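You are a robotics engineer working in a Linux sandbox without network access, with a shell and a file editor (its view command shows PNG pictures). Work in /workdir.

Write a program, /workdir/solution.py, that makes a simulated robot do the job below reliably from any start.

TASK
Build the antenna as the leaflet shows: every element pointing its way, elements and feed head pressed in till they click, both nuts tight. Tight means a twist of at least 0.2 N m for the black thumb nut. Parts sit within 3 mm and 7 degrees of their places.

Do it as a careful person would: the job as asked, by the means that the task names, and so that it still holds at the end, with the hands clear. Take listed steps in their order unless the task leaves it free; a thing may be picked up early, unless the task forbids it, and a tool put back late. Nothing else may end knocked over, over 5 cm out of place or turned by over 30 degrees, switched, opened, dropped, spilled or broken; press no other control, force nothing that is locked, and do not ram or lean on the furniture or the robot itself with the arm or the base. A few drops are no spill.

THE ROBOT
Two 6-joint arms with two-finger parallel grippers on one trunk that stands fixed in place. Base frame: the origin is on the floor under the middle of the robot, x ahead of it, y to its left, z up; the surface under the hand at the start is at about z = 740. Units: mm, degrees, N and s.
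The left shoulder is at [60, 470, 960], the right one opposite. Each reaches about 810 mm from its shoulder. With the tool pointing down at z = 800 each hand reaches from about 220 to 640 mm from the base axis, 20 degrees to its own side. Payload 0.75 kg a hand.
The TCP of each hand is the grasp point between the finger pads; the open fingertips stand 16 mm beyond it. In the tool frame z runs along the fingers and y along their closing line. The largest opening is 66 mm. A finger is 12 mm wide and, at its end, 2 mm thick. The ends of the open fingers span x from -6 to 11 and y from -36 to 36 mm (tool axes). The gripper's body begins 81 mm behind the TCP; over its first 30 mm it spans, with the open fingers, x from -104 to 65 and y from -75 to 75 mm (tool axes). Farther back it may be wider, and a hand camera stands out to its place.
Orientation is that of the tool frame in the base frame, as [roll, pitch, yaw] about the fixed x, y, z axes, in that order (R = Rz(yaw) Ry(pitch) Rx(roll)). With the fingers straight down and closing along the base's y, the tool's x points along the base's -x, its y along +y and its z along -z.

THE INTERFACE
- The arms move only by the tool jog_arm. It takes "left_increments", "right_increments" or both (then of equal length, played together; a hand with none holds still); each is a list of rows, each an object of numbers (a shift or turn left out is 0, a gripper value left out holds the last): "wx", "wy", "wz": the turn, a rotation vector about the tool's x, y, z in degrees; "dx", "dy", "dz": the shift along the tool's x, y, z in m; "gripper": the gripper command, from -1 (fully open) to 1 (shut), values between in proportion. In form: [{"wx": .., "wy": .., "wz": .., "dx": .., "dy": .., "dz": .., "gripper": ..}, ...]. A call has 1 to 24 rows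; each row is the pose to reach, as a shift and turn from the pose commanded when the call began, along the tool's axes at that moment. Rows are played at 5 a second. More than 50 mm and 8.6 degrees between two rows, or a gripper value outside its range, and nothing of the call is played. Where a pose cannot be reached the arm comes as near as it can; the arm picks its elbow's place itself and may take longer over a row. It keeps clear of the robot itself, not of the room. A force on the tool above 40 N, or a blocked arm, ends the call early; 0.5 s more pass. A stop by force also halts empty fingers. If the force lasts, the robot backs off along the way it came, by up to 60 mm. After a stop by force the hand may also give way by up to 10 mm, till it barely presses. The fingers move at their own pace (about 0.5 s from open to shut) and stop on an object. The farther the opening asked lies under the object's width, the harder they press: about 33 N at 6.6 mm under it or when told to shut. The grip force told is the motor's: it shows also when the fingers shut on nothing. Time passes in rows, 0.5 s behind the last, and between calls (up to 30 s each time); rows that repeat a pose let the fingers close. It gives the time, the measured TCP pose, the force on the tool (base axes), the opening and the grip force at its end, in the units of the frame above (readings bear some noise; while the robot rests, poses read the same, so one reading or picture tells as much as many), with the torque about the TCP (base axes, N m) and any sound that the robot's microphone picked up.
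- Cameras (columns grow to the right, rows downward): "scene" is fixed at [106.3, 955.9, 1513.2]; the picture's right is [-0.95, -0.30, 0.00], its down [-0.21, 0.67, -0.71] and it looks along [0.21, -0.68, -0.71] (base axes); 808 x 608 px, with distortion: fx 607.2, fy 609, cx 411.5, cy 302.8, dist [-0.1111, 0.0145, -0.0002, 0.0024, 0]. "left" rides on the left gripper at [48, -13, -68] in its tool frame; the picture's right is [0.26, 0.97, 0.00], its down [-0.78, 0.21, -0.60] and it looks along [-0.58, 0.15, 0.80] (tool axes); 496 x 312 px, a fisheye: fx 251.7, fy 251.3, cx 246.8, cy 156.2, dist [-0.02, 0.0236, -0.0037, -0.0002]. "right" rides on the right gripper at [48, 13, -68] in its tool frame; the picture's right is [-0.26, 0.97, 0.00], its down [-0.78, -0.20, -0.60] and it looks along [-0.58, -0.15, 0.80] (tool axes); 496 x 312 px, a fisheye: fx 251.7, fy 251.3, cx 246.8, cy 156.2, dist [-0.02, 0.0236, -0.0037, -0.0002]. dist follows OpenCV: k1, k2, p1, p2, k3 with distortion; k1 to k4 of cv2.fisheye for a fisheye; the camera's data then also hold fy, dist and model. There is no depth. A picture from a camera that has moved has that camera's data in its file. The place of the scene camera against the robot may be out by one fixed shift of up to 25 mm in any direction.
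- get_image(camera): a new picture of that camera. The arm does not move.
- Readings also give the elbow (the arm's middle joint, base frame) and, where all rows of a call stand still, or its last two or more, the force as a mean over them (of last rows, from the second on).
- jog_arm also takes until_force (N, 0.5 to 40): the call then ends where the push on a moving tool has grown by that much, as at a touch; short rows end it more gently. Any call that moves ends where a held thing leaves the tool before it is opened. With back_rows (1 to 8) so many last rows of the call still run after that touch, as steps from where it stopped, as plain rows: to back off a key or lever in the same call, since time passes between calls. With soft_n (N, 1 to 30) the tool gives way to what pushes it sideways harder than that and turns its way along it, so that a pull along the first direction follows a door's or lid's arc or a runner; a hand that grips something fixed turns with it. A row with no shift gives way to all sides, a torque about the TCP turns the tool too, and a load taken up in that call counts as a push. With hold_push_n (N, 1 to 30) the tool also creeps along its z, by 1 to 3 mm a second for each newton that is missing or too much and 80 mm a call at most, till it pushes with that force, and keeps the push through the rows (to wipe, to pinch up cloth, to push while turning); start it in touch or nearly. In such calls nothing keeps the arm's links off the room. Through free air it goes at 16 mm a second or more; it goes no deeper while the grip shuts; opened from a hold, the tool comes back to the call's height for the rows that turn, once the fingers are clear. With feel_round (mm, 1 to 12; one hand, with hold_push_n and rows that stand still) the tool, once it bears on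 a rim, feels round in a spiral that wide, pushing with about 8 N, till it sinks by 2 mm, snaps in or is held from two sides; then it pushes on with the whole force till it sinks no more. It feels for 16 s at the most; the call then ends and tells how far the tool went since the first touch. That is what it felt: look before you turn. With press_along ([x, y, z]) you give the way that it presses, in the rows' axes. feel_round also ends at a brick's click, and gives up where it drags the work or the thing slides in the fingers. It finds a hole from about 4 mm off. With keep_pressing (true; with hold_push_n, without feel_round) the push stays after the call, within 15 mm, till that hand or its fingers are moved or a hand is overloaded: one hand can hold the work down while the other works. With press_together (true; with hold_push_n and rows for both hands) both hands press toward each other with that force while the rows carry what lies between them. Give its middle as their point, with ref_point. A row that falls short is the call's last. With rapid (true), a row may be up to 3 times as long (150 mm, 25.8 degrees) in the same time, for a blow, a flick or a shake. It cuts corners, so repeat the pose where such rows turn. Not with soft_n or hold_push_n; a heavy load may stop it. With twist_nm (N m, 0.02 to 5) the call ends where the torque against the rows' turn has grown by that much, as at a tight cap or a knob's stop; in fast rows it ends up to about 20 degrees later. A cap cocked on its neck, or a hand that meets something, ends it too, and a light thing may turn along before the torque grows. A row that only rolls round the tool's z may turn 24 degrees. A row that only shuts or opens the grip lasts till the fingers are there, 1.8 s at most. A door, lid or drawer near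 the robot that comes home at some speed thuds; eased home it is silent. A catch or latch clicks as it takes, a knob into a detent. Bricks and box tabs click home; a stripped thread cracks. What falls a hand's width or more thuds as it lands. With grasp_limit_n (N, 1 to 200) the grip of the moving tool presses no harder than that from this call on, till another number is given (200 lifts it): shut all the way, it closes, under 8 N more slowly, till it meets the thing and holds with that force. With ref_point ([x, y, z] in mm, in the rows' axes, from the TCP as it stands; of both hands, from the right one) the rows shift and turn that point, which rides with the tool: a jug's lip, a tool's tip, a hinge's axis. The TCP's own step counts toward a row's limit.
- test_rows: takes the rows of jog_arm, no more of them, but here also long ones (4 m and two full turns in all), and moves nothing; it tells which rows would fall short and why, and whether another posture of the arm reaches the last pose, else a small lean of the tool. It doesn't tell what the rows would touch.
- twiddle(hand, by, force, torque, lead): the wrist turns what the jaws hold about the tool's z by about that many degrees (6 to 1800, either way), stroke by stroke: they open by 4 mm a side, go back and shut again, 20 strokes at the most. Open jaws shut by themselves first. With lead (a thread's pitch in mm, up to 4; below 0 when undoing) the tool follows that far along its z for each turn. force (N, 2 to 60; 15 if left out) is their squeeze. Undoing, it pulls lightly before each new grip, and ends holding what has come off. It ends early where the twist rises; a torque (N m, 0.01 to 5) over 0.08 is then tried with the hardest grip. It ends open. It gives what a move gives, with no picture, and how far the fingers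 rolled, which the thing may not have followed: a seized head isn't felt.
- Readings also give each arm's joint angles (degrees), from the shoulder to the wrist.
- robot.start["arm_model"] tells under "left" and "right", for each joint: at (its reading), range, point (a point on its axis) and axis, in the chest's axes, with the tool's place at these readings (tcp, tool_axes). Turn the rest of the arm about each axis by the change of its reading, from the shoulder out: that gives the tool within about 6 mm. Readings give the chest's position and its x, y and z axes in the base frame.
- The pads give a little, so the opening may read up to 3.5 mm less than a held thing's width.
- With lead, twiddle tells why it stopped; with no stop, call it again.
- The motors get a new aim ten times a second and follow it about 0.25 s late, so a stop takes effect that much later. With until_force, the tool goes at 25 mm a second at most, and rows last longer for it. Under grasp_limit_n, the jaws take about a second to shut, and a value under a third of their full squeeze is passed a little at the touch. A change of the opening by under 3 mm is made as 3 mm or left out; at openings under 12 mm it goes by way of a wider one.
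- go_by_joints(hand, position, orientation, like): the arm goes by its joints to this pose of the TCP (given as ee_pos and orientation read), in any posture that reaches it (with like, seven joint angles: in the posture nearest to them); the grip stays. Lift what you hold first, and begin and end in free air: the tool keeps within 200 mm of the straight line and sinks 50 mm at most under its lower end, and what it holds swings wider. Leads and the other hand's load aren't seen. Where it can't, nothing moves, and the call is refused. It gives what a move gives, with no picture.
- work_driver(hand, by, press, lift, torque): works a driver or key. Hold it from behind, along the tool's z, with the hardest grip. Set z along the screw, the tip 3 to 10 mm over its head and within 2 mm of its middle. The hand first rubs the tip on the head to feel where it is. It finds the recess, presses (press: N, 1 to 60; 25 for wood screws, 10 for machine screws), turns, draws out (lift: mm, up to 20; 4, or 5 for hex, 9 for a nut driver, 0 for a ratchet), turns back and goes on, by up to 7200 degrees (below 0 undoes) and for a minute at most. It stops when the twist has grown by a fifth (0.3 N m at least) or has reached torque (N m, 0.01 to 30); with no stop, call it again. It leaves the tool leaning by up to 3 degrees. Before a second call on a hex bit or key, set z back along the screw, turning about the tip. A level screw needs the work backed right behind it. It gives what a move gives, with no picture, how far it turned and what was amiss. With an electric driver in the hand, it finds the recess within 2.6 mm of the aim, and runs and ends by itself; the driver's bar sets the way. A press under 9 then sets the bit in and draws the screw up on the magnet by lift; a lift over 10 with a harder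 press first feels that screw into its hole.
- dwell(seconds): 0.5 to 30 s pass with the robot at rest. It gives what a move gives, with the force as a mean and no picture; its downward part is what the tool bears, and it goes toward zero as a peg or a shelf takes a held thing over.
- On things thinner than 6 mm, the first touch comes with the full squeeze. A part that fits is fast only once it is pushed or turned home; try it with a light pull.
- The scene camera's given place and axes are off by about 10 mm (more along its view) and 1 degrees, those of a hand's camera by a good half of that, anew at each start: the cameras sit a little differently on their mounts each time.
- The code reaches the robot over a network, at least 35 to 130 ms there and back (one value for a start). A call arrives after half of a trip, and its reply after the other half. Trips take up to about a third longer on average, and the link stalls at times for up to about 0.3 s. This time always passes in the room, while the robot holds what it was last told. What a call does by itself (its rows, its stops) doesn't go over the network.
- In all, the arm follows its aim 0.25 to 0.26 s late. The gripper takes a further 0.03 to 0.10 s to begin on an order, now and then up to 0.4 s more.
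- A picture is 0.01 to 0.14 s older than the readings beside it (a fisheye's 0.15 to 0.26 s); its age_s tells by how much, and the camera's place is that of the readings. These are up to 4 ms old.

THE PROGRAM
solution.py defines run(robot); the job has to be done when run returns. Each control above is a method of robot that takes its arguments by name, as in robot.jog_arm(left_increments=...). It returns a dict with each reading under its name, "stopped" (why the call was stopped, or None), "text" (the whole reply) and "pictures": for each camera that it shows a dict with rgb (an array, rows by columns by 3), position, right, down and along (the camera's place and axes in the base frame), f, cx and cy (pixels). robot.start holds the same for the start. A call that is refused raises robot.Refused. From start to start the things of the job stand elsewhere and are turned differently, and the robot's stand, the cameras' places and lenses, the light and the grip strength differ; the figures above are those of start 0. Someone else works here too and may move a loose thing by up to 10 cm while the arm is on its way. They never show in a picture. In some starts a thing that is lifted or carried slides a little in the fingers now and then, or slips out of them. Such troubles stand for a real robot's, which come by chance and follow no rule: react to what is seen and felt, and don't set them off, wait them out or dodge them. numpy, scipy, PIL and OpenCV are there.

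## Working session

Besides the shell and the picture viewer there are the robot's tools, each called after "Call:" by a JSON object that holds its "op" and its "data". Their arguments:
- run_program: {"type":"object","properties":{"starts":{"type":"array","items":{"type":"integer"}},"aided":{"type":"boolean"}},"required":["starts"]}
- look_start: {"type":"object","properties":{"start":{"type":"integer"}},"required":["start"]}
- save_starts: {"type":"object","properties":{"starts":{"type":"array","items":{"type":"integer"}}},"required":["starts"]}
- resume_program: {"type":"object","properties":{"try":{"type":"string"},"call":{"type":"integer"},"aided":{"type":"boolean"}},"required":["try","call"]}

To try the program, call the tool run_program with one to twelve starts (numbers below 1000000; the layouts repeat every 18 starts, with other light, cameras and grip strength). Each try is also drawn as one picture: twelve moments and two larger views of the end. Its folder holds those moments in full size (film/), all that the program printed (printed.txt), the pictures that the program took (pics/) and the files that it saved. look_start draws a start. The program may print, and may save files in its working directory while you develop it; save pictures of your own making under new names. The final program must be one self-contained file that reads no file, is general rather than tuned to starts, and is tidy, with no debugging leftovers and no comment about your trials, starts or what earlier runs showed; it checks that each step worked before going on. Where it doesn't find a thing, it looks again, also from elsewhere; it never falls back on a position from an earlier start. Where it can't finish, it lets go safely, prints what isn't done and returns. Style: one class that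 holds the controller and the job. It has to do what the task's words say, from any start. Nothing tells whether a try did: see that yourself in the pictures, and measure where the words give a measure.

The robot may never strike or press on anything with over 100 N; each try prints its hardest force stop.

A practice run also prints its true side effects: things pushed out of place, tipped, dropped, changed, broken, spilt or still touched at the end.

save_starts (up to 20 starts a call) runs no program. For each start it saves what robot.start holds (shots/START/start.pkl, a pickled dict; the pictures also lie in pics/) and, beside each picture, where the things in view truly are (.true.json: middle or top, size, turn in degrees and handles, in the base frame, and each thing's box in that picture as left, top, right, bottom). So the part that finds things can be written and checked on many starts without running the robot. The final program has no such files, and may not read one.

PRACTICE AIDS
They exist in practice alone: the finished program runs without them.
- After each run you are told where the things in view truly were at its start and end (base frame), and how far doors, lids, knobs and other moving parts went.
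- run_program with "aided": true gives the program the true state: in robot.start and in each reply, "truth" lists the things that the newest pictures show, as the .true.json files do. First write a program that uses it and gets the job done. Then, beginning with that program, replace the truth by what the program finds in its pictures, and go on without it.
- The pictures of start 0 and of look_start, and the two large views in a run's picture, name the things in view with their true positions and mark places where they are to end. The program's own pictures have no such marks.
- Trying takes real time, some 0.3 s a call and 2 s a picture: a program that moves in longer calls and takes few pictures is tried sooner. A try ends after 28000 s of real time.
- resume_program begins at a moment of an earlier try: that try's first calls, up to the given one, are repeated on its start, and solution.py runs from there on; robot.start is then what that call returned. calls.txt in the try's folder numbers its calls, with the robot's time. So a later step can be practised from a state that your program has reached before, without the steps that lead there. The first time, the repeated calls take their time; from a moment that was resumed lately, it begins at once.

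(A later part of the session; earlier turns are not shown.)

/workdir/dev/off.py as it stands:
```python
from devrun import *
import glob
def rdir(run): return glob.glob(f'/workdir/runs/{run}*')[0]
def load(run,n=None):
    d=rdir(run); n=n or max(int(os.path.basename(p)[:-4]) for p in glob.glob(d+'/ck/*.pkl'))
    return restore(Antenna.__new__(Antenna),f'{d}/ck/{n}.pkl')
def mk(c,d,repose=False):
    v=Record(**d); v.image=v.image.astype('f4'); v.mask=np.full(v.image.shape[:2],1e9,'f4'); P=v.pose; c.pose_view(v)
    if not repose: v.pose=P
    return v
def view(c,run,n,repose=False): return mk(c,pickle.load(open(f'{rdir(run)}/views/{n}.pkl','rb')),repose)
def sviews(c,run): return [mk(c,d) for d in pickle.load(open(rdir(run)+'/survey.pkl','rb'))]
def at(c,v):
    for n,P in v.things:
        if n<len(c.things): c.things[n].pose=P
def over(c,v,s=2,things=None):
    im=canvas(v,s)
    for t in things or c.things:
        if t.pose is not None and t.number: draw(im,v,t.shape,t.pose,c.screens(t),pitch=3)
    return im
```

Call:
{"op": "run_program", "data": {"starts": [38,42,43,45,46,47,48,49,50,51,52,53]}}

```text
start 38: the program ran to its end; ended at 3004 s after 1508 calls; force stops 1, the hardest at 40 N; side effects: none; picture: runs/035_start38/film.png
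truly, at the start (base frame, mm): upper boom middle [426.0, 198.0, 758.0], turned 177.0 degrees; red antenna element middle [668.0, 585.0, 747.0], turned 72.0 degrees; red antenna element middle [311.0, -206.0, 747.0], turned -179.0 degrees; orange antenna element middle [397.0, 458.0, 761.0], turned 90.0 degrees; orange antenna element middle [331.0, -19.0, 761.0], turned 83.0 degrees; yellow antenna element middle [472.0, 348.0, 752.0], turned 86.0 degrees; yellow antenna element middle [569.0, 76.0, 747.0], turned -155.0 degrees; green antenna element middle [389.0, 684.0, 747.0], turned 67.0 degrees; green antenna element middle [328.0, -303.0, 747.0], turned -12.0 degrees; blue antenna element middle [594.0, 281.0, 747.0], turned -99.0 degrees; blue antenna element middle [580.0, -35.0, 747.0], turned -128.0 degrees; purple antenna element middle [602.0, 408.0, 748.0], turned -56.0 degrees; purple antenna element middle [648.0, -148.0, 748.0], turned -24.0 degrees; brass spacer middle [384.0, 513.0, 750.0], turned 78.0 degrees; white spacer middle [283.0, 338.0, 750.0], turned -104.0 degrees; black thumb nut middle [576.0, -236.0, 748.0], turned 167.0 degrees
truly, at the end (base frame, mm): upper boom middle [450.0, 190.0, 840.0], turned -90.0 degrees; red antenna element middle [520.0, 325.0, 812.0], turned -90.0 degrees; red antenna element middle [380.0, 325.0, 852.0], turned 90.0 degrees; orange antenna element middle [392.0, 268.0, 812.0], turned 90.0 degrees; orange antenna element middle [508.0, 267.0, 852.0], turned -91.0 degrees; yellow antenna element middle [403.0, 217.0, 852.0], turned 90.0 degrees; yellow antenna element middle [498.0, 217.0, 812.0], turned -90.0 degrees; green antenna element middle [411.0, 171.0, 812.0], turned 90.0 degrees; blue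 antenna element middle [481.0, 129.0, 812.0], turned -90.0 degrees; blue antenna element middle [419.0, 129.0, 852.0], turned 90.0 degrees; purple antenna element middle [424.0, 89.0, 812.0], turned 90.0 degrees; purple antenna element middle [476.0, 88.0, 852.0], turned -91.0 degrees; brass spacer middle [450.0, 364.0, 820.0], turned 84.0 degrees; black thumb nut middle [450.0, 52.0, 858.0], turned -103.0 degrees; black thumb nut middle [450.0, 364.0, 858.0], turned -48.0 degrees; feed head middle [286.0, -15.0, 751.0], turned -153.0 degrees

start 42: the program ran to its end; ended at 3591 s after 1674 calls; force stops 0; side effects: none; picture: runs/035_start42/film.png
truly, at the start (base frame, mm): upper boom middle [239.0, 223.0, 758.0], turned -86.0 degrees; red antenna element middle [363.0, 594.0, 747.0], turned 86.0 degrees; red antenna element middle [622.0, -69.0, 760.0], turned -90.0 degrees; orange antenna element middle [397.0, 205.0, 747.0], turned 92.0 degrees; orange antenna element middle [581.0, 185.0, 747.0], turned -59.0 degrees; yellow antenna element middle [562.0, 372.0, 747.0], turned 40.0 degrees; yellow antenna element middle [341.0, -144.0, 751.0], turned -78.0 degrees; green antenna element middle [335.0, 233.0, 747.0], turned -111.0 degrees; green antenna element middle [407.0, 81.0, 752.0], turned 133.0 degrees; blue antenna element middle [593.0, 492.0, 747.0], turned -95.0 degrees; blue antenna element middle [482.0, 101.0, 752.0], turned 0.0 degrees; purple antenna element middle [276.0, 620.0, 748.0], turned 97.0 degrees; purple antenna element middle [590.0, 30.0, 748.0], turned -113.0 degrees; brass spacer middle [324.0, 381.0, 750.0], turned 89.0 degrees; white spacer middle [306.0, 446.0, 750.0], turned 37.0 degrees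; black thumb nut middle [423.0, -97.0, 748.0], turned -23.0 degrees
truly, at the end (base frame, mm): upper boom middle [450.0, 190.0, 840.0], turned -90.0 degrees; red antenna element middle [521.0, 325.0, 812.0], turned -90.0 degrees; red antenna element middle [380.0, 325.0, 851.0], turned 90.0 degrees; orange antenna element middle [508.0, 269.0, 852.0], turned -89.0 degrees; orange antenna element middle [392.0, 268.0, 812.0], turned 90.0 degrees; yellow antenna element middle [498.0, 217.0, 812.0], turned -90.0 degrees; yellow antenna element middle [403.0, 217.0, 852.0], turned 90.0 degrees; green antenna element middle [489.0, 171.0, 852.0], turned -90.0 degrees; green antenna element middle [411.0, 171.0, 812.0], turned 90.0 degrees; blue antenna element middle [418.0, 129.0, 852.0], turned 90.0 degrees; blue antenna element middle [481.0, 129.0, 812.0], turned -91.0 degrees; purple antenna element middle [475.0, 89.0, 852.0], turned -90.0 degrees; purple antenna element middle [425.0, 89.0, 812.0], turned 90.0 degrees; black thumb nut middle [450.0, 364.0, 858.0], turned -97.0 degrees; black thumb nut middle [450.0, 52.0, 858.0], turned -125.0 degrees; feed head middle [318.0, 115.0, 751.0], turned -114.0 degrees
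/workdir/dev/main.py:1817: UserWarning: Gimbal lock detected. Setting third angle to zero since it is not possible to uniquely determine all angles.
  if arm.load and arm.load is not apart and not self.relocate(arm.load):

start 43: the program ran to its end; ended at 1998 s after 1058 calls; force stops 1, the hardest at 50 N; side effects: none; picture: runs/035_start43/film.png
truly, at the start (base frame, mm): upper boom middle [230.0, 69.0, 758.0], turned -90.0 degrees; red antenna element middle [536.0, 475.0, 760.0], turned -90.0 degrees; red antenna element middle [520.0, -77.0, 747.0], turned -177.0 degrees; orange antenna element middle [336.0, 251.0, 747.0], turned -48.0 degrees; orange antenna element middle [573.0, 129.0, 747.0], turned 99.0 degrees; yellow antenna element middle [513.0, 425.0, 761.0], turned -90.0 degrees; yellow antenna element middle [356.0, -107.0, 747.0], turned -180.0 degrees; green antenna element middle [546.0, 287.0, 747.0], turned 93.0 degrees; green antenna element middle [478.0, -250.0, 762.0], turned -88.0 degrees; blue antenna element middle [462.0, 564.0, 747.0], turned -14.0 degrees; blue antenna element middle [557.0, -200.0, 747.0], turned -175.0 degrees; purple antenna element middle [362.0, 553.0, 748.0], turned 53.0 degrees; purple antenna element middle [576.0, -141.0, 748.0], turned 3.0 degrees; brass spacer middle [230.0, 415.0, 750.0], turned -76.0 degrees; white spacer middle [327.0, 414.0, 758.0], turned 115.0 degrees; black thumb nut middle [370.0, 68.0, 748.0], turned -106.0 degrees
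truly, at the end (base frame, mm): upper boom middle [230.0, 69.0, 758.0], turned -90.0 degrees; red antenna element middle [536.0, 475.0, 760.0], turned -90.0 degrees; red antenna element middle [520.0, 226.0, 812.0], turned -89.0 degrees; orange antenna element middle [392.0, 168.0, 812.0], turned 90.0 degrees; orange antenna element middle [317.0, 111.0, 747.0], turned -69.0 degrees; yellow antenna element middle [513.0, 425.0, 761.0], turned -90.0 degrees; yellow antenna element middle [498.0, 117.0, 812.0], turned -90.0 degrees; green antenna element middle [411.0, 71.0, 812.0], turned 91.0 degrees; green antenna element middle [377.0, 228.0, 747.0], turned -79.0 degrees; blue antenna element middle [482.0, 29.0, 812.0], turned -90.0 degrees; blue antenna element middle [557.0, -200.0, 747.0], turned -175.0 degrees; purple antenna element middle [424.0, -11.0, 812.0], turned 90.0 degrees; purple antenna element middle [576.0, -141.0, 748.0], turned 3.0 degrees; brass spacer middle [317.0, 413.0, 754.0], turned -16.0 degrees; white spacer middle [394.0, 450.0, 750.0], turned 97.0 degrees; black thumb nut middle [277.0, 113.0, 748.0], turned -83.0 degrees

start 45: the program ran to its end; ended at 3367 s after 1711 calls; force stops 2, the hardest at 41 N; side effects: none; picture: runs/035_start45/film.png
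truly, at the start (base frame, mm): upper boom middle [264.0, 294.0, 758.0], turned -92.0 degrees; red antenna element middle [586.0, 722.0, 747.0], turned 48.0 degrees; red antenna element middle [559.0, 15.0, 760.0], turned -91.0 degrees; orange antenna element middle [421.0, 796.0, 747.0], turned -166.0 degrees; orange antenna element middle [390.0, 18.0, 761.0], turned 89.0 degrees; yellow antenna element middle [364.0, 474.0, 747.0], turned -153.0 degrees; yellow antenna element middle [565.0, -103.0, 747.0], turned 86.0 degrees; green antenna element middle [541.0, 478.0, 747.0], turned 141.0 degrees; green antenna element middle [542.0, 103.0, 747.0], turned 141.0 degrees; blue antenna element middle [559.0, 269.0, 747.0], turned -154.0 degrees; blue antenna element middle [401.0, 258.0, 751.0], turned -142.0 degrees; purple antenna element middle [324.0, 718.0, 748.0], turned 96.0 degrees; purple antenna element middle [384.0, -118.0, 748.0], turned -78.0 degrees; brass spacer middle [314.0, 572.0, 750.0], turned 146.0 degrees; white spacer middle [361.0, 332.0, 750.0], turned 177.0 degrees; black thumb nut middle [258.0, -48.0, 756.0], turned -177.0 degrees
truly, at the end (base frame, mm): upper boom middle [450.0, 290.0, 840.0], turned -90.0 degrees; red antenna element middle [521.0, 425.0, 812.0], turned -90.0 degrees; red antenna element middle [380.0, 426.0, 852.0], turned 90.0 degrees; orange antenna element middle [392.0, 368.0, 812.0], turned 90.0 degrees; orange antenna element middle [508.0, 368.0, 852.0], turned -90.0 degrees; yellow antenna element middle [498.0, 317.0, 812.0], turned -90.0 degrees; yellow antenna element middle [403.0, 318.0, 852.0], turned 90.0 degrees; green antenna element middle [489.0, 271.0, 852.0], turned -90.0 degrees;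 green antenna element middle [411.0, 271.0, 812.0], turned 90.0 degrees; purple antenna element middle [424.0, 189.0, 812.0], turned 90.0 degrees; purple antenna element middle [475.0, 190.0, 852.0], turned -89.0 degrees; brass spacer middle [450.0, 464.0, 820.0], turned 148.0 degrees; white spacer middle [450.0, 152.0, 820.0], turned 87.0 degrees; black thumb nut middle [450.0, 464.0, 858.0], turned 35.0 degrees; feed head middle [368.0, 19.0, 751.0], turned 112.0 degrees; spacer board middle [255.0, 600.0, 750.0], turned -90.0 degrees

start 46: the program ran to its end; ended at 2170 s after 1203 calls; force stops 0; side effects: none; picture: runs/035_start46/film.png
truly, at the start (base frame, mm): upper boom middle [271.0, 294.0, 756.0], turned 99.0 degrees; red antenna element middle [475.0, 816.0, 747.0], turned -171.0 degrees; red antenna element middle [570.0, 157.0, 747.0], turned 90.0 degrees; orange antenna element middle [695.0, 755.0, 747.0], turned 79.0 degrees; orange antenna element middle [613.0, 322.0, 747.0], turned 173.0 degrees; yellow antenna element middle [488.0, 559.0, 747.0], turned 7.0 degrees; yellow antenna element middle [610.0, 4.0, 747.0], turned 4.0 degrees; green antenna element middle [408.0, 432.0, 747.0], turned -54.0 degrees; green antenna element middle [402.0, -124.0, 747.0], turned -142.0 degrees; blue antenna element middle [610.0, 587.0, 747.0], turned -157.0 degrees; blue antenna element middle [291.0, -98.0, 747.0], turned -169.0 degrees; purple antenna element middle [617.0, 464.0, 748.0], turned -36.0 degrees; purple antenna element middle [406.0, 118.0, 748.0], turned 4.0 degrees; brass spacer middle [375.0, 693.0, 750.0], turned -179.0 degrees; white spacer middle [344.0, 332.0, 750.0], turned 74.0 degrees; black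 thumb nut middle [446.0, 317.0, 748.0], turned 15.0 degrees
truly, at the end (base frame, mm): upper boom middle [271.0, 294.0, 756.0], turned 99.0 degrees; red antenna element middle [475.0, 816.0, 747.0], turned -171.0 degrees; red antenna element middle [570.0, 476.0, 812.0], turned -89.0 degrees; orange antenna element middle [695.0, 755.0, 747.0], turned 79.0 degrees; orange antenna element middle [442.0, 418.0, 812.0], turned 90.0 degrees; yellow antenna element middle [488.0, 559.0, 747.0], turned 7.0 degrees; yellow antenna element middle [547.0, 367.0, 812.0], turned -91.0 degrees; green antenna element middle [461.0, 321.0, 812.0], turned 91.0 degrees; green antenna element middle [402.0, -124.0, 747.0], turned -142.0 degrees; blue antenna element middle [610.0, 587.0, 747.0], turned -157.0 degrees; blue antenna element middle [531.0, 279.0, 812.0], turned -90.0 degrees; purple antenna element middle [474.0, 239.0, 812.0], turned 90.0 degrees; purple antenna element middle [406.0, 118.0, 748.0], turned 4.0 degrees; brass spacer middle [501.0, 514.0, 820.0], turned -135.0 degrees; white spacer middle [388.0, 362.0, 750.0], turned 72.0 degrees; black thumb nut middle [374.0, 65.0, 748.0], turned 39.0 degrees

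start 47: the program ran to its end; ended at 1593 s after 745 calls; force stops 0; side effects: none; picture: runs/035_start47/film.png
truly, at the start (base frame, mm): upper boom middle [244.0, 66.0, 758.0], turned -86.0 degrees; red antenna element middle [535.0, 490.0, 760.0], turned -92.0 degrees; red antenna element middle [390.0, 116.0, 747.0], turned 75.0 degrees; orange antenna element middle [571.0, 152.0, 747.0], turned -133.0 degrees; orange antenna element middle [354.0, -259.0, 747.0], turned -83.0 degrees; yellow antenna element middle [332.0, 203.0, 747.0], turned 52.0 degrees; yellow antenna element middle [516.0, -14.0, 751.0], turned -51.0 degrees; green antenna element middle [424.0, 590.0, 747.0], turned 9.0 degrees; green antenna element middle [645.0, -140.0, 747.0], turned 160.0 degrees; blue antenna element middle [579.0, 324.0, 747.0], turned 115.0 degrees; blue antenna element middle [230.0, -208.0, 752.0], turned 31.0 degrees; purple antenna element middle [482.0, 311.0, 748.0], turned 175.0 degrees; purple antenna element middle [547.0, -237.0, 748.0], turned -24.0 degrees; brass spacer middle [403.0, 295.0, 750.0], turned 31.0 degrees; white spacer middle [512.0, 583.0, 750.0], turned 3.0 degrees; black thumb nut middle [551.0, -331.0, 748.0], turned 16.0 degrees
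truly, at the end (base frame, mm): upper boom middle [244.0, 66.0, 758.0], turned -86.0 degrees; red antenna element middle [535.0, 490.0, 760.0], turned -92.0 degrees; red antenna element middle [521.0, 225.0, 812.0], turned -90.0 degrees; orange antenna element middle [392.0, 168.0, 812.0], turned 90.0 degrees; orange antenna element middle [354.0, -259.0, 747.0], turned -83.0 degrees; yellow antenna element middle [498.0, 117.0, 812.0], turned -90.0 degrees; yellow antenna element middle [279.0, -330.0, 747.0], turned 179.0 degrees; green antenna element middle [411.0, 71.0, 812.0], turned 90.0 degrees; green antenna element middle [645.0, -140.0, 747.0], turned 160.0 degrees; blue antenna element middle [338.0, 20.0, 748.0], turned -66.0 degrees; blue antenna element middle [481.0, 29.0, 812.0], turned -89.0 degrees; purple antenna element middle [547.0, -237.0, 748.0], turned -24.0 degrees; brass spacer middle [403.0, 295.0, 750.0], turned 31.0 degrees; white spacer middle [512.0, 583.0, 750.0], turned 3.0 degrees; black thumb nut middle [551.0, -331.0, 748.0], turned 16.0 degrees; black thumb nut middle [539.0, -126.0, 748.0], turned -42.0 degrees

start 48: the program ran to its end; ended at 3586 s after 1785 calls; force stops 0; side effects: none; picture: runs/035_start48/film.png
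truly, at the start (base frame, mm): upper boom middle [252.0, 279.0, 758.0], turned -90.0 degrees; red antenna element middle [558.0, 624.0, 747.0], turned 41.0 degrees; red antenna element middle [427.0, 275.0, 750.0], turned -67.0 degrees; orange antenna element middle [455.0, 791.0, 747.0], turned 60.0 degrees; orange antenna element middle [490.0, 86.0, 761.0], turned 92.0 degrees; yellow antenna element middle [407.0, 521.0, 747.0], turned -178.0 degrees; yellow antenna element middle [407.0, 178.0, 752.0], turned 122.0 degrees; green antenna element middle [541.0, 366.0, 747.0], turned -12.0 degrees; green antenna element middle [289.0, -130.0, 747.0], turned 71.0 degrees; blue antenna element middle [546.0, 469.0, 747.0], turned -34.0 degrees; blue antenna element middle [577.0, 178.0, 747.0], turned -95.0 degrees; purple antenna element middle [334.0, 630.0, 748.0], turned -61.0 degrees; purple antenna element middle [330.0, 6.0, 748.0], turned 68.0 degrees; brass spacer middle [288.0, 713.0, 750.0], turned 58.0 degrees; white spacer middle [211.0, 415.0, 750.0], turned 100.0 degrees; black thumb nut middle [656.0, -87.0, 748.0], turned -142.0 degrees
truly, at the end (base frame, mm): upper boom middle [450.0, 290.0, 840.0], turned -90.0 degrees; red antenna element middle [520.0, 425.0, 812.0], turned -90.0 degrees; red antenna element middle [380.0, 425.0, 852.0], turned 90.0 degrees; orange antenna element middle [508.0, 368.0, 851.0], turned -90.0 degrees; orange antenna element middle [392.0, 368.0, 812.0], turned 90.0 degrees; yellow antenna element middle [403.0, 317.0, 852.0], turned 90.0 degrees; yellow antenna element middle [498.0, 317.0, 812.0], turned -90.0 degrees; green antenna element middle [411.0, 271.0, 812.0], turned 90.0 degrees; green antenna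 element middle [489.0, 271.0, 852.0], turned -90.0 degrees; blue antenna element middle [419.0, 229.0, 852.0], turned 90.0 degrees; blue antenna element middle [482.0, 229.0, 812.0], turned -90.0 degrees; purple antenna element middle [425.0, 189.0, 812.0], turned 90.0 degrees; brass spacer middle [451.0, 464.0, 820.0], turned 61.0 degrees; black thumb nut middle [450.0, 464.0, 858.0], turned 113.0 degrees; black thumb nut middle [450.0, 152.0, 858.0], turned 29.0 degrees; feed head middle [327.0, 13.0, 751.0], turned -158.0 degrees

start 49: the program ran to its end; ended at 158 s after 94 calls; force stops 0; side effects: none; picture: runs/035_start49/film.png
truly, at the start (base frame, mm): upper boom middle [319.0, 347.0, 758.0], turned -91.0 degrees; red antenna element middle [544.0, 471.0, 747.0], turned -68.0 degrees; red antenna element middle [623.0, 73.0, 760.0], turned -102.0 degrees; orange antenna element middle [596.0, 644.0, 747.0], turned 82.0 degrees; orange antenna element middle [624.0, -89.0, 747.0], turned 175.0 degrees; yellow antenna element middle [414.0, 420.0, 747.0], turned -109.0 degrees; yellow antenna element middle [579.0, -20.0, 761.0], turned -102.0 degrees; green antenna element middle [283.0, 778.0, 747.0], turned 105.0 degrees; green antenna element middle [600.0, 211.0, 747.0], turned 160.0 degrees; blue antenna element middle [402.0, 543.0, 747.0], turned 33.0 degrees; blue antenna element middle [575.0, 319.0, 747.0], turned 86.0 degrees; purple antenna element middle [378.0, 776.0, 748.0], turned -37.0 degrees; purple antenna element middle [567.0, 157.0, 748.0], turned 178.0 degrees; brass spacer middle [400.0, 630.0, 750.0], turned 104.0 degrees; white spacer middle [244.0, 356.0, 750.0], turned -178.0 degrees; black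 thumb nut middle [339.0, 96.0, 749.0], turned -150.0 degrees
truly, at the end (base frame, mm): upper boom middle [319.0, 347.0, 758.0], turned -91.0 degrees; red antenna element middle [544.0, 471.0, 747.0], turned -68.0 degrees; red antenna element middle [623.0, 73.0, 760.0], turned -102.0 degrees; orange antenna element middle [596.0, 644.0, 747.0], turned 82.0 degrees; orange antenna element middle [624.0, -89.0, 747.0], turned 175.0 degrees; yellow antenna element middle [414.0, 420.0, 747.0], turned -109.0 degrees; yellow antenna element middle [579.0, -20.0, 761.0], turned -102.0 degrees; green antenna element middle [283.0, 778.0, 747.0], turned 105.0 degrees; green antenna element middle [600.0, 211.0, 747.0], turned 160.0 degrees; blue antenna element middle [402.0, 543.0, 747.0], turned 33.0 degrees; blue antenna element middle [575.0, 319.0, 747.0], turned 86.0 degrees; purple antenna element middle [378.0, 776.0, 748.0], turned -37.0 degrees; purple antenna element middle [567.0, 157.0, 748.0], turned 178.0 degrees; brass spacer middle [400.0, 630.0, 750.0], turned 104.0 degrees; white spacer middle [244.0, 356.0, 750.0], turned -178.0 degrees; black thumb nut middle [339.0, 96.0, 749.0], turned -150.0 degrees

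start 50: the program ran to its end; ended at 3135 s after 1540 calls; force stops 0; side effects: none; picture: runs/035_start50/film.png
truly, at the start (base frame, mm): upper boom middle [228.0, 311.0, 758.0], turned -90.0 degrees; red antenna element middle [552.0, 791.0, 747.0], turned 124.0 degrees; red antenna element middle [536.0, 25.0, 760.0], turned -90.0 degrees; orange antenna element middle [584.0, 561.0, 747.0], turned -58.0 degrees; orange antenna element middle [338.0, -182.0, 747.0], turned -168.0 degrees; yellow antenna element middle [436.0, 774.0, 747.0], turned 64.0 degrees; yellow antenna element middle [682.0, -77.0, 747.0], turned 39.0 degrees; green antenna element middle [576.0, 452.0, 747.0], turned 173.0 degrees; green antenna element middle [571.0, 119.0, 747.0], turned 68.0 degrees; blue antenna element middle [403.0, 384.0, 747.0], turned 83.0 degrees; blue antenna element middle [327.0, 232.0, 747.0], turned 73.0 degrees; purple antenna element middle [555.0, 363.0, 748.0], turned -156.0 degrees; purple antenna element middle [360.0, 67.0, 748.0], turned -96.0 degrees; brass spacer middle [349.0, 303.0, 750.0], turned -48.0 degrees; white spacer middle [296.0, 409.0, 750.0], turned -94.0 degrees; black thumb nut middle [588.0, -116.0, 748.0], turned -86.0 degrees
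truly, at the end (base frame, mm): upper boom middle [450.0, 290.0, 840.0], turned -90.0 degrees; red antenna element middle [520.0, 425.0, 812.0], turned -90.0 degrees; red antenna element middle [380.0, 425.0, 851.0], turned 90.0 degrees; orange antenna element middle [508.0, 368.0, 852.0], turned -90.0 degrees; orange antenna element middle [392.0, 368.0, 812.0], turned 90.0 degrees; yellow antenna element middle [498.0, 317.0, 812.0], turned -90.0 degrees; yellow antenna element middle [403.0, 317.0, 852.0], turned 90.0 degrees; green antenna element middle [489.0, 271.0, 852.0], turned -90.0 degrees; green antenna element middle [411.0, 271.0, 812.0], turned 91.0 degrees; blue antenna element middle [482.0, 229.0, 812.0], turned -90.0 degrees; blue antenna element middle [419.0, 229.0, 852.0], turned 90.0 degrees; purple antenna element middle [425.0, 189.0, 812.0], turned 91.0 degrees; purple antenna element middle [476.0, 189.0, 852.0], turned -90.0 degrees; brass spacer middle [450.0, 464.0, 820.0], turned -46.0 degrees; white spacer middle [450.0, 152.0, 820.0], turned -88.0 degrees; black thumb nut middle [450.0, 152.0, 858.0], turned -86.0 degrees

start 51: the program ran to its end; ended at 1459 s after 709 calls; force stops 1, the hardest at 40 N; side effects: none; picture: runs/035_start51/film.png
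truly, at the start (base frame, mm): upper boom middle [233.0, 114.0, 758.0], turned 96.0 degrees; red antenna element middle [598.0, 562.0, 747.0], turned 35.0 degrees; red antenna element middle [573.0, -298.0, 747.0], turned -61.0 degrees; orange antenna element middle [318.0, 476.0, 747.0], turned -86.0 degrees; orange antenna element middle [548.0, 88.0, 747.0], turned -146.0 degrees; yellow antenna element middle [375.0, 278.0, 747.0], turned -124.0 degrees; yellow antenna element middle [304.0, -388.0, 747.0], turned -7.0 degrees; green antenna element middle [582.0, 325.0, 747.0], turned -118.0 degrees; green antenna element middle [333.0, -225.0, 747.0], turned -70.0 degrees; blue antenna element middle [420.0, 581.0, 747.0], turned 50.0 degrees; blue antenna element middle [552.0, -56.0, 747.0], turned -49.0 degrees; purple antenna element middle [297.0, 255.0, 748.0], turned 92.0 degrees; purple antenna element middle [665.0, -213.0, 748.0], turned -171.0 degrees; brass spacer middle [527.0, 177.0, 750.0], turned -102.0 degrees; white spacer middle [335.0, 107.0, 750.0], turned -12.0 degrees; black thumb nut middle [328.0, 158.0, 748.0], turned 78.0 degrees
truly, at the end (base frame, mm): upper boom middle [233.0, 114.0, 758.0], turned 96.0 degrees; red antenna element middle [520.0, 226.0, 812.0], turned -89.0 degrees; red antenna element middle [573.0, -298.0, 747.0], turned -61.0 degrees; orange antenna element middle [318.0, 476.0, 747.0], turned -86.0 degrees; orange antenna element middle [392.0, 168.0, 812.0], turned 90.0 degrees; yellow antenna element middle [498.0, 117.0, 812.0], turned -90.0 degrees; yellow antenna element middle [304.0, -388.0, 747.0], turned -7.0 degrees; green antenna element middle [411.0, 71.0, 812.0], turned 90.0 degrees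; green antenna element middle [334.0, 83.0, 747.0], turned 36.0 degrees; blue antenna element middle [420.0, 581.0, 747.0], turned 50.0 degrees; blue antenna element middle [552.0, -56.0, 747.0], turned -49.0 degrees; purple antenna element middle [297.0, 255.0, 748.0], turned 92.0 degrees; purple antenna element middle [665.0, -213.0, 748.0], turned -171.0 degrees; brass spacer middle [326.0, 62.0, 750.0], turned 168.0 degrees; white spacer middle [334.0, 109.0, 750.0], turned -12.0 degrees; black thumb nut middle [368.0, 364.0, 748.0], turned -103.0 degrees

start 52: the program ran to its end; ended at 3214 s after 1567 calls; force stops 1, the hardest at 40 N; side effects: none; picture: runs/035_start52/film.png
truly, at the start (base frame, mm): upper boom middle [257.0, 276.0, 750.0], turned -86.0 degrees; red antenna element middle [722.0, 641.0, 747.0], turned 17.0 degrees; red antenna element middle [366.0, 279.0, 749.0], turned 150.0 degrees; orange antenna element middle [439.0, 470.0, 747.0], turned -122.0 degrees; orange antenna element middle [626.0, 284.0, 747.0], turned -83.0 degrees; yellow antenna element middle [630.0, 481.0, 747.0], turned 92.0 degrees; yellow antenna element middle [607.0, 9.0, 747.0], turned 49.0 degrees; green antenna element middle [408.0, 774.0, 747.0], turned 75.0 degrees; green antenna element middle [411.0, -70.0, 747.0], turned 84.0 degrees; blue antenna element middle [591.0, 769.0, 747.0], turned -133.0 degrees; blue antenna element middle [440.0, 55.0, 747.0], turned 30.0 degrees; purple antenna element middle [331.0, 718.0, 748.0], turned 113.0 degrees; purple antenna element middle [345.0, -168.0, 748.0], turned 10.0 degrees; brass spacer middle [556.0, 473.0, 750.0], turned -48.0 degrees; white spacer middle [324.0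, 403.0, 758.0], turned -12.0 degrees; black thumb nut middle [624.0, 170.0, 748.0], turned -135.0 degrees
truly, at the end (base frame, mm): upper boom middle [500.0, 290.0, 840.0], turned -90.0 degrees; red antenna element middle [429.0, 426.0, 852.0], turned 90.0 degrees; red antenna element middle [570.0, 426.0, 812.0], turned -89.0 degrees; orange antenna element middle [558.0, 368.0, 852.0], turned -90.0 degrees; orange antenna element middle [442.0, 368.0, 811.0], turned 90.0 degrees; yellow antenna element middle [452.0, 317.0, 852.0], turned 90.0 degrees; yellow antenna element middle [548.0, 317.0, 812.0], turned -90.0 degrees; green antenna element middle [461.0, 271.0, 812.0], turned 90.0 degrees; green antenna element middle [539.0, 271.0, 852.0], turned -90.0 degrees; blue antenna element middle [531.0, 229.0, 812.0], turned -90.0 degrees; blue antenna element middle [468.0, 230.0, 852.0], turned 89.0 degrees; purple antenna element middle [474.0, 189.0, 812.0], turned 90.0 degrees; purple antenna element middle [525.0, 190.0, 852.0], turned -89.0 degrees; brass spacer middle [500.0, 464.0, 820.0], turned 173.0 degrees; white spacer middle [500.0, 152.0, 820.0], turned -14.0 degrees; black thumb nut middle [500.0, 464.0, 858.0], turned -141.0 degrees

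start 53: the program ran to its end; ended at 2620 s after 1305 calls; force stops 0; side effects: none; picture: runs/035_start53/film.png
truly, at the start (base frame, mm): upper boom middle [269.0, 302.0, 756.0], turned 98.0 degrees; red antenna element middle [413.0, 821.0, 747.0], turned 165.0 degrees; red antenna element middle [601.0, 278.0, 747.0], turned 70.0 degrees; orange antenna element middle [720.0, 711.0, 747.0], turned -6.0 degrees; orange antenna element middle [626.0, 135.0, 747.0], turned -137.0 degrees; yellow antenna element middle [404.0, 538.0, 747.0], turned 162.0 degrees; yellow antenna element middle [515.0, -140.0, 747.0], turned -129.0 degrees; green antenna element middle [436.0, 725.0, 762.0], turned 90.0 degrees; green antenna element middle [381.0, 94.0, 747.0], turned -167.0 degrees; blue antenna element middle [576.0, 597.0, 747.0], turned -115.0 degrees; blue antenna element middle [468.0, 155.0, 747.0], turned 76.0 degrees; purple antenna element middle [410.0, 387.0, 748.0], turned 3.0 degrees; purple antenna element middle [403.0, -97.0, 748.0], turned -39.0 degrees; brass spacer middle [634.0, 524.0, 750.0], turned -153.0 degrees; white spacer middle [301.0, 555.0, 750.0], turned 142.0 degrees; black thumb nut middle [454.0, 311.0, 749.0], turned 78.0 degrees
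truly, at the end (base frame, mm): upper boom middle [500.0, 340.0, 840.0], turned -90.0 degrees; red antenna element middle [430.0, 475.0, 852.0], turned 90.0 degrees; red antenna element middle [571.0, 475.0, 812.0], turned -90.0 degrees; orange antenna element middle [442.0, 418.0, 812.0], turned 90.0 degrees; orange antenna element middle [558.0, 418.0, 852.0], turned -90.0 degrees; yellow antenna element middle [548.0, 367.0, 812.0], turned -90.0 degrees; yellow antenna element middle [453.0, 368.0, 852.0], turned 89.0 degrees; green antenna element middle [461.0, 321.0, 812.0], turned 90.0 degrees; green antenna element middle [539.0, 321.0, 852.0], turned -90.0 degrees; blue antenna element middle [469.0, 279.0, 852.0], turned 90.0 degrees; blue antenna element middle [532.0, 279.0, 812.0], turned -90.0 degrees; purple antenna element middle [475.0, 239.0, 812.0], turned 90.0 degrees; purple antenna element middle [526.0, 239.0, 852.0], turned -90.0 degrees; brass spacer middle [500.0, 514.0, 820.0], turned -3.0 degrees; white spacer middle [500.0, 202.0, 820.0], turned 141.0 degrees; black thumb nut middle [500.0, 514.0, 858.0], turned 117.0 degrees
```

```bash
cd /workdir/runs; for r in 035_start*; do echo "### $r: $(grep '^== ck' $r/notes.txt | tail -1)"; grep '^!!' $r/notes.txt | cut -c1-110 | uniq -c | head -14; done
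```

```text
### 035_start38: == ck 1286 step 16 purple element t=2572 real=3144 cpu=238 view=154
      1 !! the yellow element has shifted in the left hand
      1 !! the left hand missed the red element
      1 !! the orange element has shifted in the left hand
      3 !! the white feed head has shifted in the left hand
      2 !! the left arm was stopped: it fell short
      1 !! the left arm finds no free way
      1 !! the left arm was stopped: stopped in row 5 (left hand): the held thing left the tool; the commanded pose is
      1 !! the white feed head slipped out of the left hand
      1 !! the white feed head has shifted in the left hand
      2 !! the left arm was stopped: it fell short
      1 !! the left arm finds no free way
      1 !! the white feed head has shifted in the left hand
      2 !! the left arm was stopped: it fell short
      1 !! the left arm was stopped: stopped in row 4 (left hand): the force on the tool passed its limit at 40 N (the
### 035_start42: == ck 1320 step 16 purple element t=2922 real=3536 cpu=351 view=162
      1 !! the left hand missed the purple element
      2 !! the purple element cannot be brought to its place
      1 !! the red element has shifted in the left hand
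      1 !! the purple element has shifted in the left hand
      1 !! the white feed head has shifted in the right hand
      2 !! the right arm was stopped: it fell short
      1 !! the white feed head has shifted in the right hand
      1 !! the right arm was stopped: it fell short
      1 !! the right arm was stopped: stopped in row 7 (right hand): the held thing left the tool; the commanded pose 
      1 !! the white feed head slipped out of the right hand
      2 !! the left arm was stopped: it fell short
      1 !! the left arm finds no free way
      1 !! the white feed head has shifted in the left hand
      5 !! the right hand missed the white feed head
### 035_start43: == ck 750 step 5 purple element t=1513 real=1801 cpu=175 view=119
      1 !! the yellow element has shifted in the left hand
      2 !! the left arm was stopped: it fell short
      1 !! the left arm was stopped: stopped in row 4 (left hand): the held thing left the tool; the commanded pose is
      1 !! the green element slipped out of the left hand
      2 !! the right hand missed the green element
      1 !! the left arm was stopped: stopped in row 2 (left hand): the force on the tool passed its limit at 50 N (the
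      1 !! the left arm finds no free way
      1 !! the green element did not show in the left hand
      4 !! the green element has shifted in the left hand
      1 !! the left arm was stopped: stopped in row 7 (left hand): the held thing left the tool; the commanded pose is
      1 !! the brass spacer slipped out of the left hand
     11 !! the brass spacer is not to be found
      1 !! Not done: brass spacer, white spacer, many upper boom, black nut, black nut, red element, orange element, y
### 035_start45: == ck 1260 step 16 purple element t=2514 real=2982 cpu=217 view=151
      1 !! the left arm was stopped: stopped in row 5 (left hand): the held thing left the tool; the commanded pose is
      1 !! the green element slipped out of the left hand
      1 !! the right arm was stopped: stopped in row 2 (right hand): the force on the tool passed its limit at 41 N (t
      1 !! the white feed head has shifted in the left hand
      2 !! the left arm was stopped: it fell short
      1 !! the left arm was stopped: stopped in row 4 (left hand): the force on the tool passed its limit at 40 N (the
      3 !! the left arm was stopped: it fell short
      1 !! the white feed head is not to be found
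      1 !! the white feed head has shifted in the right hand
      2 !! the right arm was stopped: it fell short
      2 !! the white feed head has shifted in the right hand
      2 !! the right arm was stopped: it fell short
      1 !! the white feed head has shifted in the right hand
      1 !! Not done: white feed head
### 035_start46: == ck 754 step 6 brass spacer t=1452 real=1667 cpu=149 view=145
     12 !! the white spacer is not to be found
      1 !! Not done: white spacer, many upper boom, black nut, black nut, red element, orange element, yellow element,
### 035_start47: == ck 431 step 3 green element t=942 real=1340 cpu=210 view=67
      1 !! the right hand missed the white feed head
      1 !! the white feed head cannot be brought to its place
      2 !! the right arm was stopped: it fell short
      1 !! the right arm was stopped: stopped in row 3 (right hand): the held thing left the tool; the commanded pose 
      1 !! the blue element slipped out of the right hand
      3 !! the blue element did not go into its hole
      1 !! the right arm was stopped: it fell short
      1 !! the blue element has shifted in the right hand
      5 !! the left hand missed the blue element
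      1 !! Not done: blue element, purple element, brass spacer, white spacer, many upper boom, black nut, black nut, 
### 035_start48: == ck 1395 step 16 purple element t=2766 real=3135 cpu=194 view=174
      1 !! the red element has shifted in the left hand
      1 !! the green element has shifted in the left hand
      1 !! the left arm finds no free way
      1 !! the left arm was stopped: stopped in row 23 (left hand): the held thing left the tool; the commanded pose i
      1 !! the red element slipped out of the left hand
      1 !! the white feed head did not show in the right hand
      1 !! the white feed head has shifted in the left hand
      2 !! the right arm was stopped: it fell short
      1 !! the white feed head has shifted in the right hand
      2 !! the right arm was stopped: it fell short
      1 !! the white feed head did not go into its hole
      2 !! the right arm was stopped: it fell short
      1 !! the white feed head has shifted in the right hand
      1 !! the white feed head has shifted in the left hand
### 035_start49: 
      1 !! the left camera does not make out the lower boom
      1 !! the lower boom is not to be seen
      1 !! Not done: red element, orange element, yellow element, green element, blue element, purple element, brass s
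### 035_start50: == ck 1539 step 17 white feed head t=3130 real=3605 cpu=220 view=175
      1 !! the black nut has shifted in the left hand
      1 !! the red element did not go into its hole
      8 !! the left hand missed the yellow element
      1 !! the green element has shifted in the left hand
      1 !! The antenna is built.
### 035_start51: == ck 326 step 2 yellow element t=697 real=971 cpu=112 view=56
      2 !! the left arm was stopped: it fell short
      1 !! the left arm was stopped: stopped in row 4 (left hand): the held thing left the tool; the commanded pose is
      1 !! the green element slipped out of the left hand
      2 !! the left arm finds no free way
      1 !! the green element has shifted in the left hand
      1 !! the left arm was stopped: stopped in row 2 (left hand): the force on the tool passed its limit at 40 N (the
      1 !! the green element has shifted in the left hand
      2 !! the green element did not go into its hole
      2 !! the left arm was stopped: it fell short
      1 !! the left arm was stopped: stopped in row 3 (left hand): the held thing left the tool; the commanded pose is
      1 !! the green element slipped out of the left hand
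      1 !! the green element has shifted in the left hand
      1 !! Not done: green element, blue element, purple element, brass spacer, white spacer, many upper boom, black n
### 035_start52: == ck 1566 step 17 white feed head t=3208 real=3672 cpu=199 view=175
      1 !! the white feed head has shifted in the left hand
      1 !! the white feed head did not go into its hole
      1 !! the left arm was stopped: it fell short
      1 !! the left arm was stopped: stopped in row 8 (left hand): the force on the tool passed its limit at 40 N (the
      1 !! the white feed head did not go into its hole
      1 !! The antenna is built.
### 035_start53: == ck 1304 step 17 white feed head t=2614 real=2933 cpu=148 view=157
      1 !! the left arm was stopped: stopped in row 4 (left hand): the held thing left the tool; the commanded pose is
      1 !! the orange element slipped out of the left hand
      1 !! the white feed head has shifted in the left hand
      1 !! The antenna is built.
```

```bash
cd /workdir/runs; sed -n '/ck 1286/,$p' 035_start38/notes.txt | grep -v "trace" | cut -c1-200 | head -48; echo; sed -n '/ck 1260/,$p' 035_start45/notes.txt | grep -v "trace" | cut -c1-200 | head -40; cat ../dev/sv.py | head -30
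```

```text
== ck 1286 step 16 purple element t=2572 real=3144 cpu=238 view=154
 #1286 route white feed head19 11.1 l w22 p[0.0, 0.0, 0.0] z[-0.0, -0.71, -0.71] y[-1.0, 0.0, 0.0] 
  v155 confirm True [-2.9, 0.0, 1.5, -0.0, -1.6, 0.0] head 0.0 flat 0.73/55 free 0.76 last 0.73/55
  v156 confirm True [0.8, -0.2, -0.3, 0.0, 2.6, -0.0] head -0.2 flat 0.55/118 free 0.58 last 0.54/63
  #1296 grip left 21.0 moved [-0.0, -0.2, 0.2, -0.1, -0.0, -0.1]
   lift [ 3. 26. 47.]
 #1299 route white feed head19 3.2 l w22 p[-0.0, -0.2, 0.2] z[-0.0, -0.71, -0.7] y[-1.0, 0.0, 0.0] 
  v157 load own [0.0, 1.4, -0.9, 2.3, -0.1, 0.1] sc 0.66/58 
   site [0.5, 0.5, -0.1, -0.1, -0.0, 0.2] sc 0.69/62
  v158 load own [0.0, -0.0, -0.0, 0.0, 0.0, 0.1] sc 0.42/58 
  v160 examine [-0.6, -5.8, -2.7, -4.8, 0.0, -0.0] firm True merits [-22, -26, -27, -21, -15, 11] best 0.68/88 43
!! the white feed head has shifted in the left hand
 #1315 route white feed head19 2.2 l w22 p[0.6, 3.9, 4.2] z[-0.0, -0.68, -0.74] y[-1.0, 0.0, 0.0] 
  v161 load own [-0.0, 2.7, -1.2, 3.0, 0.0, -0.0] sc 0.65/53 ex
   site [0.4, 0.4, -0.1, -0.1, 0.0, 0.3] sc 0.68/68
  v162 load own [0.0, -0.1, 0.3, -0.9, 0.0, 0.0] sc 0.46/55 
  v164 examine [-0.5, -2.7, 1.5, -3.0, -0.6, 0.6] firm True merits [15, 11, 6, 15, 10, 20] best 0.68/89 43
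!! the white feed head has shifted in the left hand
 #1332 route white feed head19 2.5 l w22 p[1.2, 3.9, 4.0] z[-0.02, -0.68, -0.73] y[-1.0, 0.0, 0.0] 
  v165 load own [0.3, 2.4, -1.7, 1.1, -0.1, 0.1] sc 0.63/53 ex
   site [0.5, 0.5, 0.0, -0.1, 0.0, 0.2] sc 0.67/66
  v166 load own [0.1, -0.1, -0.0, -0.4, -0.0, 0.0] sc 0.45/54 
  v168 examine [-0.3, -2.4, 2.0, -1.5, 0.9, -0.9] firm True merits [14, 9, 3, 12, 4, 16] best 0.65/82 43
!! the white feed head has shifted in the left hand
 #1350 route white feed head19 2.4 l w22 p[1.1, 3.9, 3.8] z[0.0, -0.67, -0.74] y[-1.0, -0.0, -0.0] 
  v169 load own [0.3, 2.5, -1.7, 1.3, -0.0, 0.3] sc 0.59/54 ex
   site [0.3, 0.5, 0.0, -0.1, 0.0, 0.2] sc 0.70/73
  v170 load own [0.1, 0.0, -0.0, -0.1, -0.0, 0.1] sc 0.47/53 ex
   site [0.6, 0.5, 0.2, -0.1, -0.0, 0.3] sc 0.67/64
   settle False 6 [-0.1  0.1  2.5] [-0.2, -0.3, -0.1]
   #1369 jog_arm hold_p=12 feel_r=3 the left went: [0.6, -0.8, -4.8] | stopped in row 5 (left hand): sank
   feel [-0.3, 0.1, 21.0, -0.4, -0.1, 89.9] -> [1.2, -2.9, 4.2, -1.3, -0.4, 90.0] False 21.0
   #1371 jog_arm until_=38 heard: snap
!! the left arm was stopped: it fell short
!! the left arm was stopped: it fell short
 #1372 route white feed head19 2.4 l w22 p[0.7, 1.5, 5.5] z[-0.0, -0.69, -0.73] y[-1.0, 0.0, -0.0] 
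!! the left arm finds no free way
   #1373 jog_arm stopped in row 5 (left hand): the held thing left the tool
!! the left arm was stopped: stopped in row 5 (left hand): the held thing left the tool; the commanded pose is now the measured one
 #1373 route white feed head19 2.4 l w22 p[0.7, 1.5, 5.5] z[-0.0, -0.69, -0.73] y[-1.0, 0.0, -0.0] 
!! the white feed head slipped out of the left hand
  search white feed head19 ...
  search white feed head19 [450.8, 11.4, 863.7, -0.0, -0.0, 0.4]
 #1384 route white feed head19 2.4 l w22 p[-0.0, -1.0, -3.9] z[-0.0, -0.26, -0.97] y[-1.0, 0.0, 0.0] 
  v173 confirm True [-1.2, -0.1, -0.5, 0.0, -0.0, -0.5] head 98.2 flat 0.69/46 free 0.75 last 0.69/46
  v174 confirm True [-0.2, -0.2, 1.0, -0.0, -0.0, -0.8] head 99.2 flat 0.70/110 free 0.70 last 0.74/64
  #1400 grip left 21.0 moved [-0.2, -0.2, -0.5, 0.1, 0.0, 0.0]
   #1401 jog_arm heard: pop

== ck 1260 step 16 purple element t=2514 real=2982 cpu=217 view=151
 #1260 route white feed head19 10.3 l w22 p[0.0, 0.0, 0.0] z[-0.0, -0.71, -0.71] y[-1.0, 0.0, 0.0] 
  v152 confirm True [-0.4, -0.3, -2.1, -0.0, 0.6, -0.0] head -0.3 flat 0.76/45 free 0.75 last 0.76/45
  v153 confirm True [-0.2, -0.1, -0.6, 0.0, -0.8, 0.0] head -0.4 flat 0.71/107 free 0.71 last 0.69/62
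  #1273 grip left 20.8 moved [-0.2, -0.0, -0.1, -0.1, -0.1, 0.0]
 #1274 route white feed head19 4.2 l w22 p[-0.0, -0.1, -0.3] z[-0.0, -0.71, -0.71] y[-1.0, 0.0, 0.0] 
  v154 load own [-0.3, 0.2, 0.1, -0.2, -0.2, -0.1] sc 0.45/57 
  v156 examine [-0.7, 1.0, 3.5, -0.2, -2.7, 2.7] firm True merits [5, 0, -4, 6, 0, 10] best 0.68/57 43
!! the white feed head has shifted in the left hand
 #1287 route white feed head19 16.7 l w22 p[0.4, -1.1, -3.8] z[-0.07, -0.7, -0.71] y[-1.0, 0.0, 0.0] 
  v157 load own [-0.0, 0.5, -0.7, 0.8, -0.0, -0.2] sc 0.39/59 ex
   site [-0.6, -0.0, -0.2, -0.1, 0.0, -0.1] sc 0.69/74
  v158 load own [0.0, 0.0, -0.2, 0.8, -0.0, -0.2] sc 0.41/60 ex
   site [-0.5, -0.2, 0.0, 0.0, 0.0, -0.1] sc 0.71/76
   #1300 jog_arm hold_p=12 feel_r=3 the left went: [-0.5, 0.5, -5.2] | stopped in row 5 (left hand): sank
   feel [0.1, -0.3, 18.1, -0.0, -0.2, 90.0] -> [-1.2, -1.7, 7.1, -0.6, -0.5, 89.9] False 20.8
!! the left arm was stopped: it fell short
!! the left arm was stopped: it fell short
 #1303 route white feed head19 16.5 l w22 p[0.4, -1.7, -2.9] z[-0.06, -0.72, -0.69] y[-1.0, 0.0, 0.0] 
   #1304 jog_arm stopped in row 4 (left hand): the force on the tool passed its limit at 40 N (the readings are from after the stop)
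!! the left arm was stopped: stopped in row 4 (left hand): the force on the tool passed its limit at 40 N (the readings are from after the stop); the commanded pose is now the measured one
!! the left arm was stopped: it fell short
 #1305 route white feed head19 16.5 l w22 p[0.4, -1.7, -2.9] z[-0.06, -0.72, -0.69] y[-1.0, 0.0, 0.0] 
!! the left arm was stopped: it fell short
 #1306 route white feed head19 16.5 l w22 p[0.4, -1.7, -2.9] z[-0.06, -0.72, -0.69] y[-1.0, 0.0, 0.0] 
  v159 load own [0.1, 1.0, -0.5, 0.3, 0.0, 0.1] sc 0.17/59 ex
   site [-0.8, -0.0, -0.0, -0.0, 0.0, -0.1] sc 0.67/69
  v160 load own [0.1, 2.6, -1.6, -0.5, -0.0, -0.1] sc 0.30/54 ex
   site [-0.6, -0.1, -0.0, -0.0, 0.1, -0.1] sc 0.73/76
   #1315 jog_arm hold_p=12 feel_r=3 the left went: [4.3, 3.8, -6.9]
   feel [-0.5, -0.3, 18.9, -0.2, 0.1, 89.9] -> [6.9, 3.6, 1.0, 0.3, -0.1, 90.3] False 20.8
  relocate white feed head19 [361.3, 51.2, 961.1, 47.1, -33.6, -90.8]
!! the left arm was stopped: it fell short
 #1337 route white feed head19 2.4 l w22 p[0.0, 0.0, -4.0] z[0.0, 0.0, -1.0] y[-1.0, 0.0, 0.0] 
  search white feed head19 ...
!! the white feed head is not to be found
  search white feed head19 ...
  search white feed head19 [364.0, 67.0, 751.1, 90.0, -0.0, -6.2]
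 #1499 route white feed head19 18.0 r w22 p[-0.0, -2.8, -2.8] z[-0.0, -0.71, -0.71] y[-1.0, 0.0, 0.0] 
  v213 confirm True [0.1, 0.3, -2.6, -6.4, 1.1, 0.5] head -0.6 flat 0.61/45 free 0.73 last 0.73/44
from off import *
def shown(items,cols=3,s=1.2):
    ims=[]; C={}
    for run,n in items:
        c=C.setdefault(run,None) or load(run); C[run]=c
        v=view(c,run,n); at(c,v); im=over(c,v,s); cv2.putText(im,f'{run[-2:]}:{n}',(5,20),0,.7,(255,255,0),2); ims.append(im)
    mont(ims,min(cols,len(ims)) if len(ims)!=4 else 2)
if __name__=='__main__':
    items=[]
    for a in sys.argv[1:]:
        if a.isdigit(): items.append((run,int(a)))
        else: run=a
    shown(items)
```

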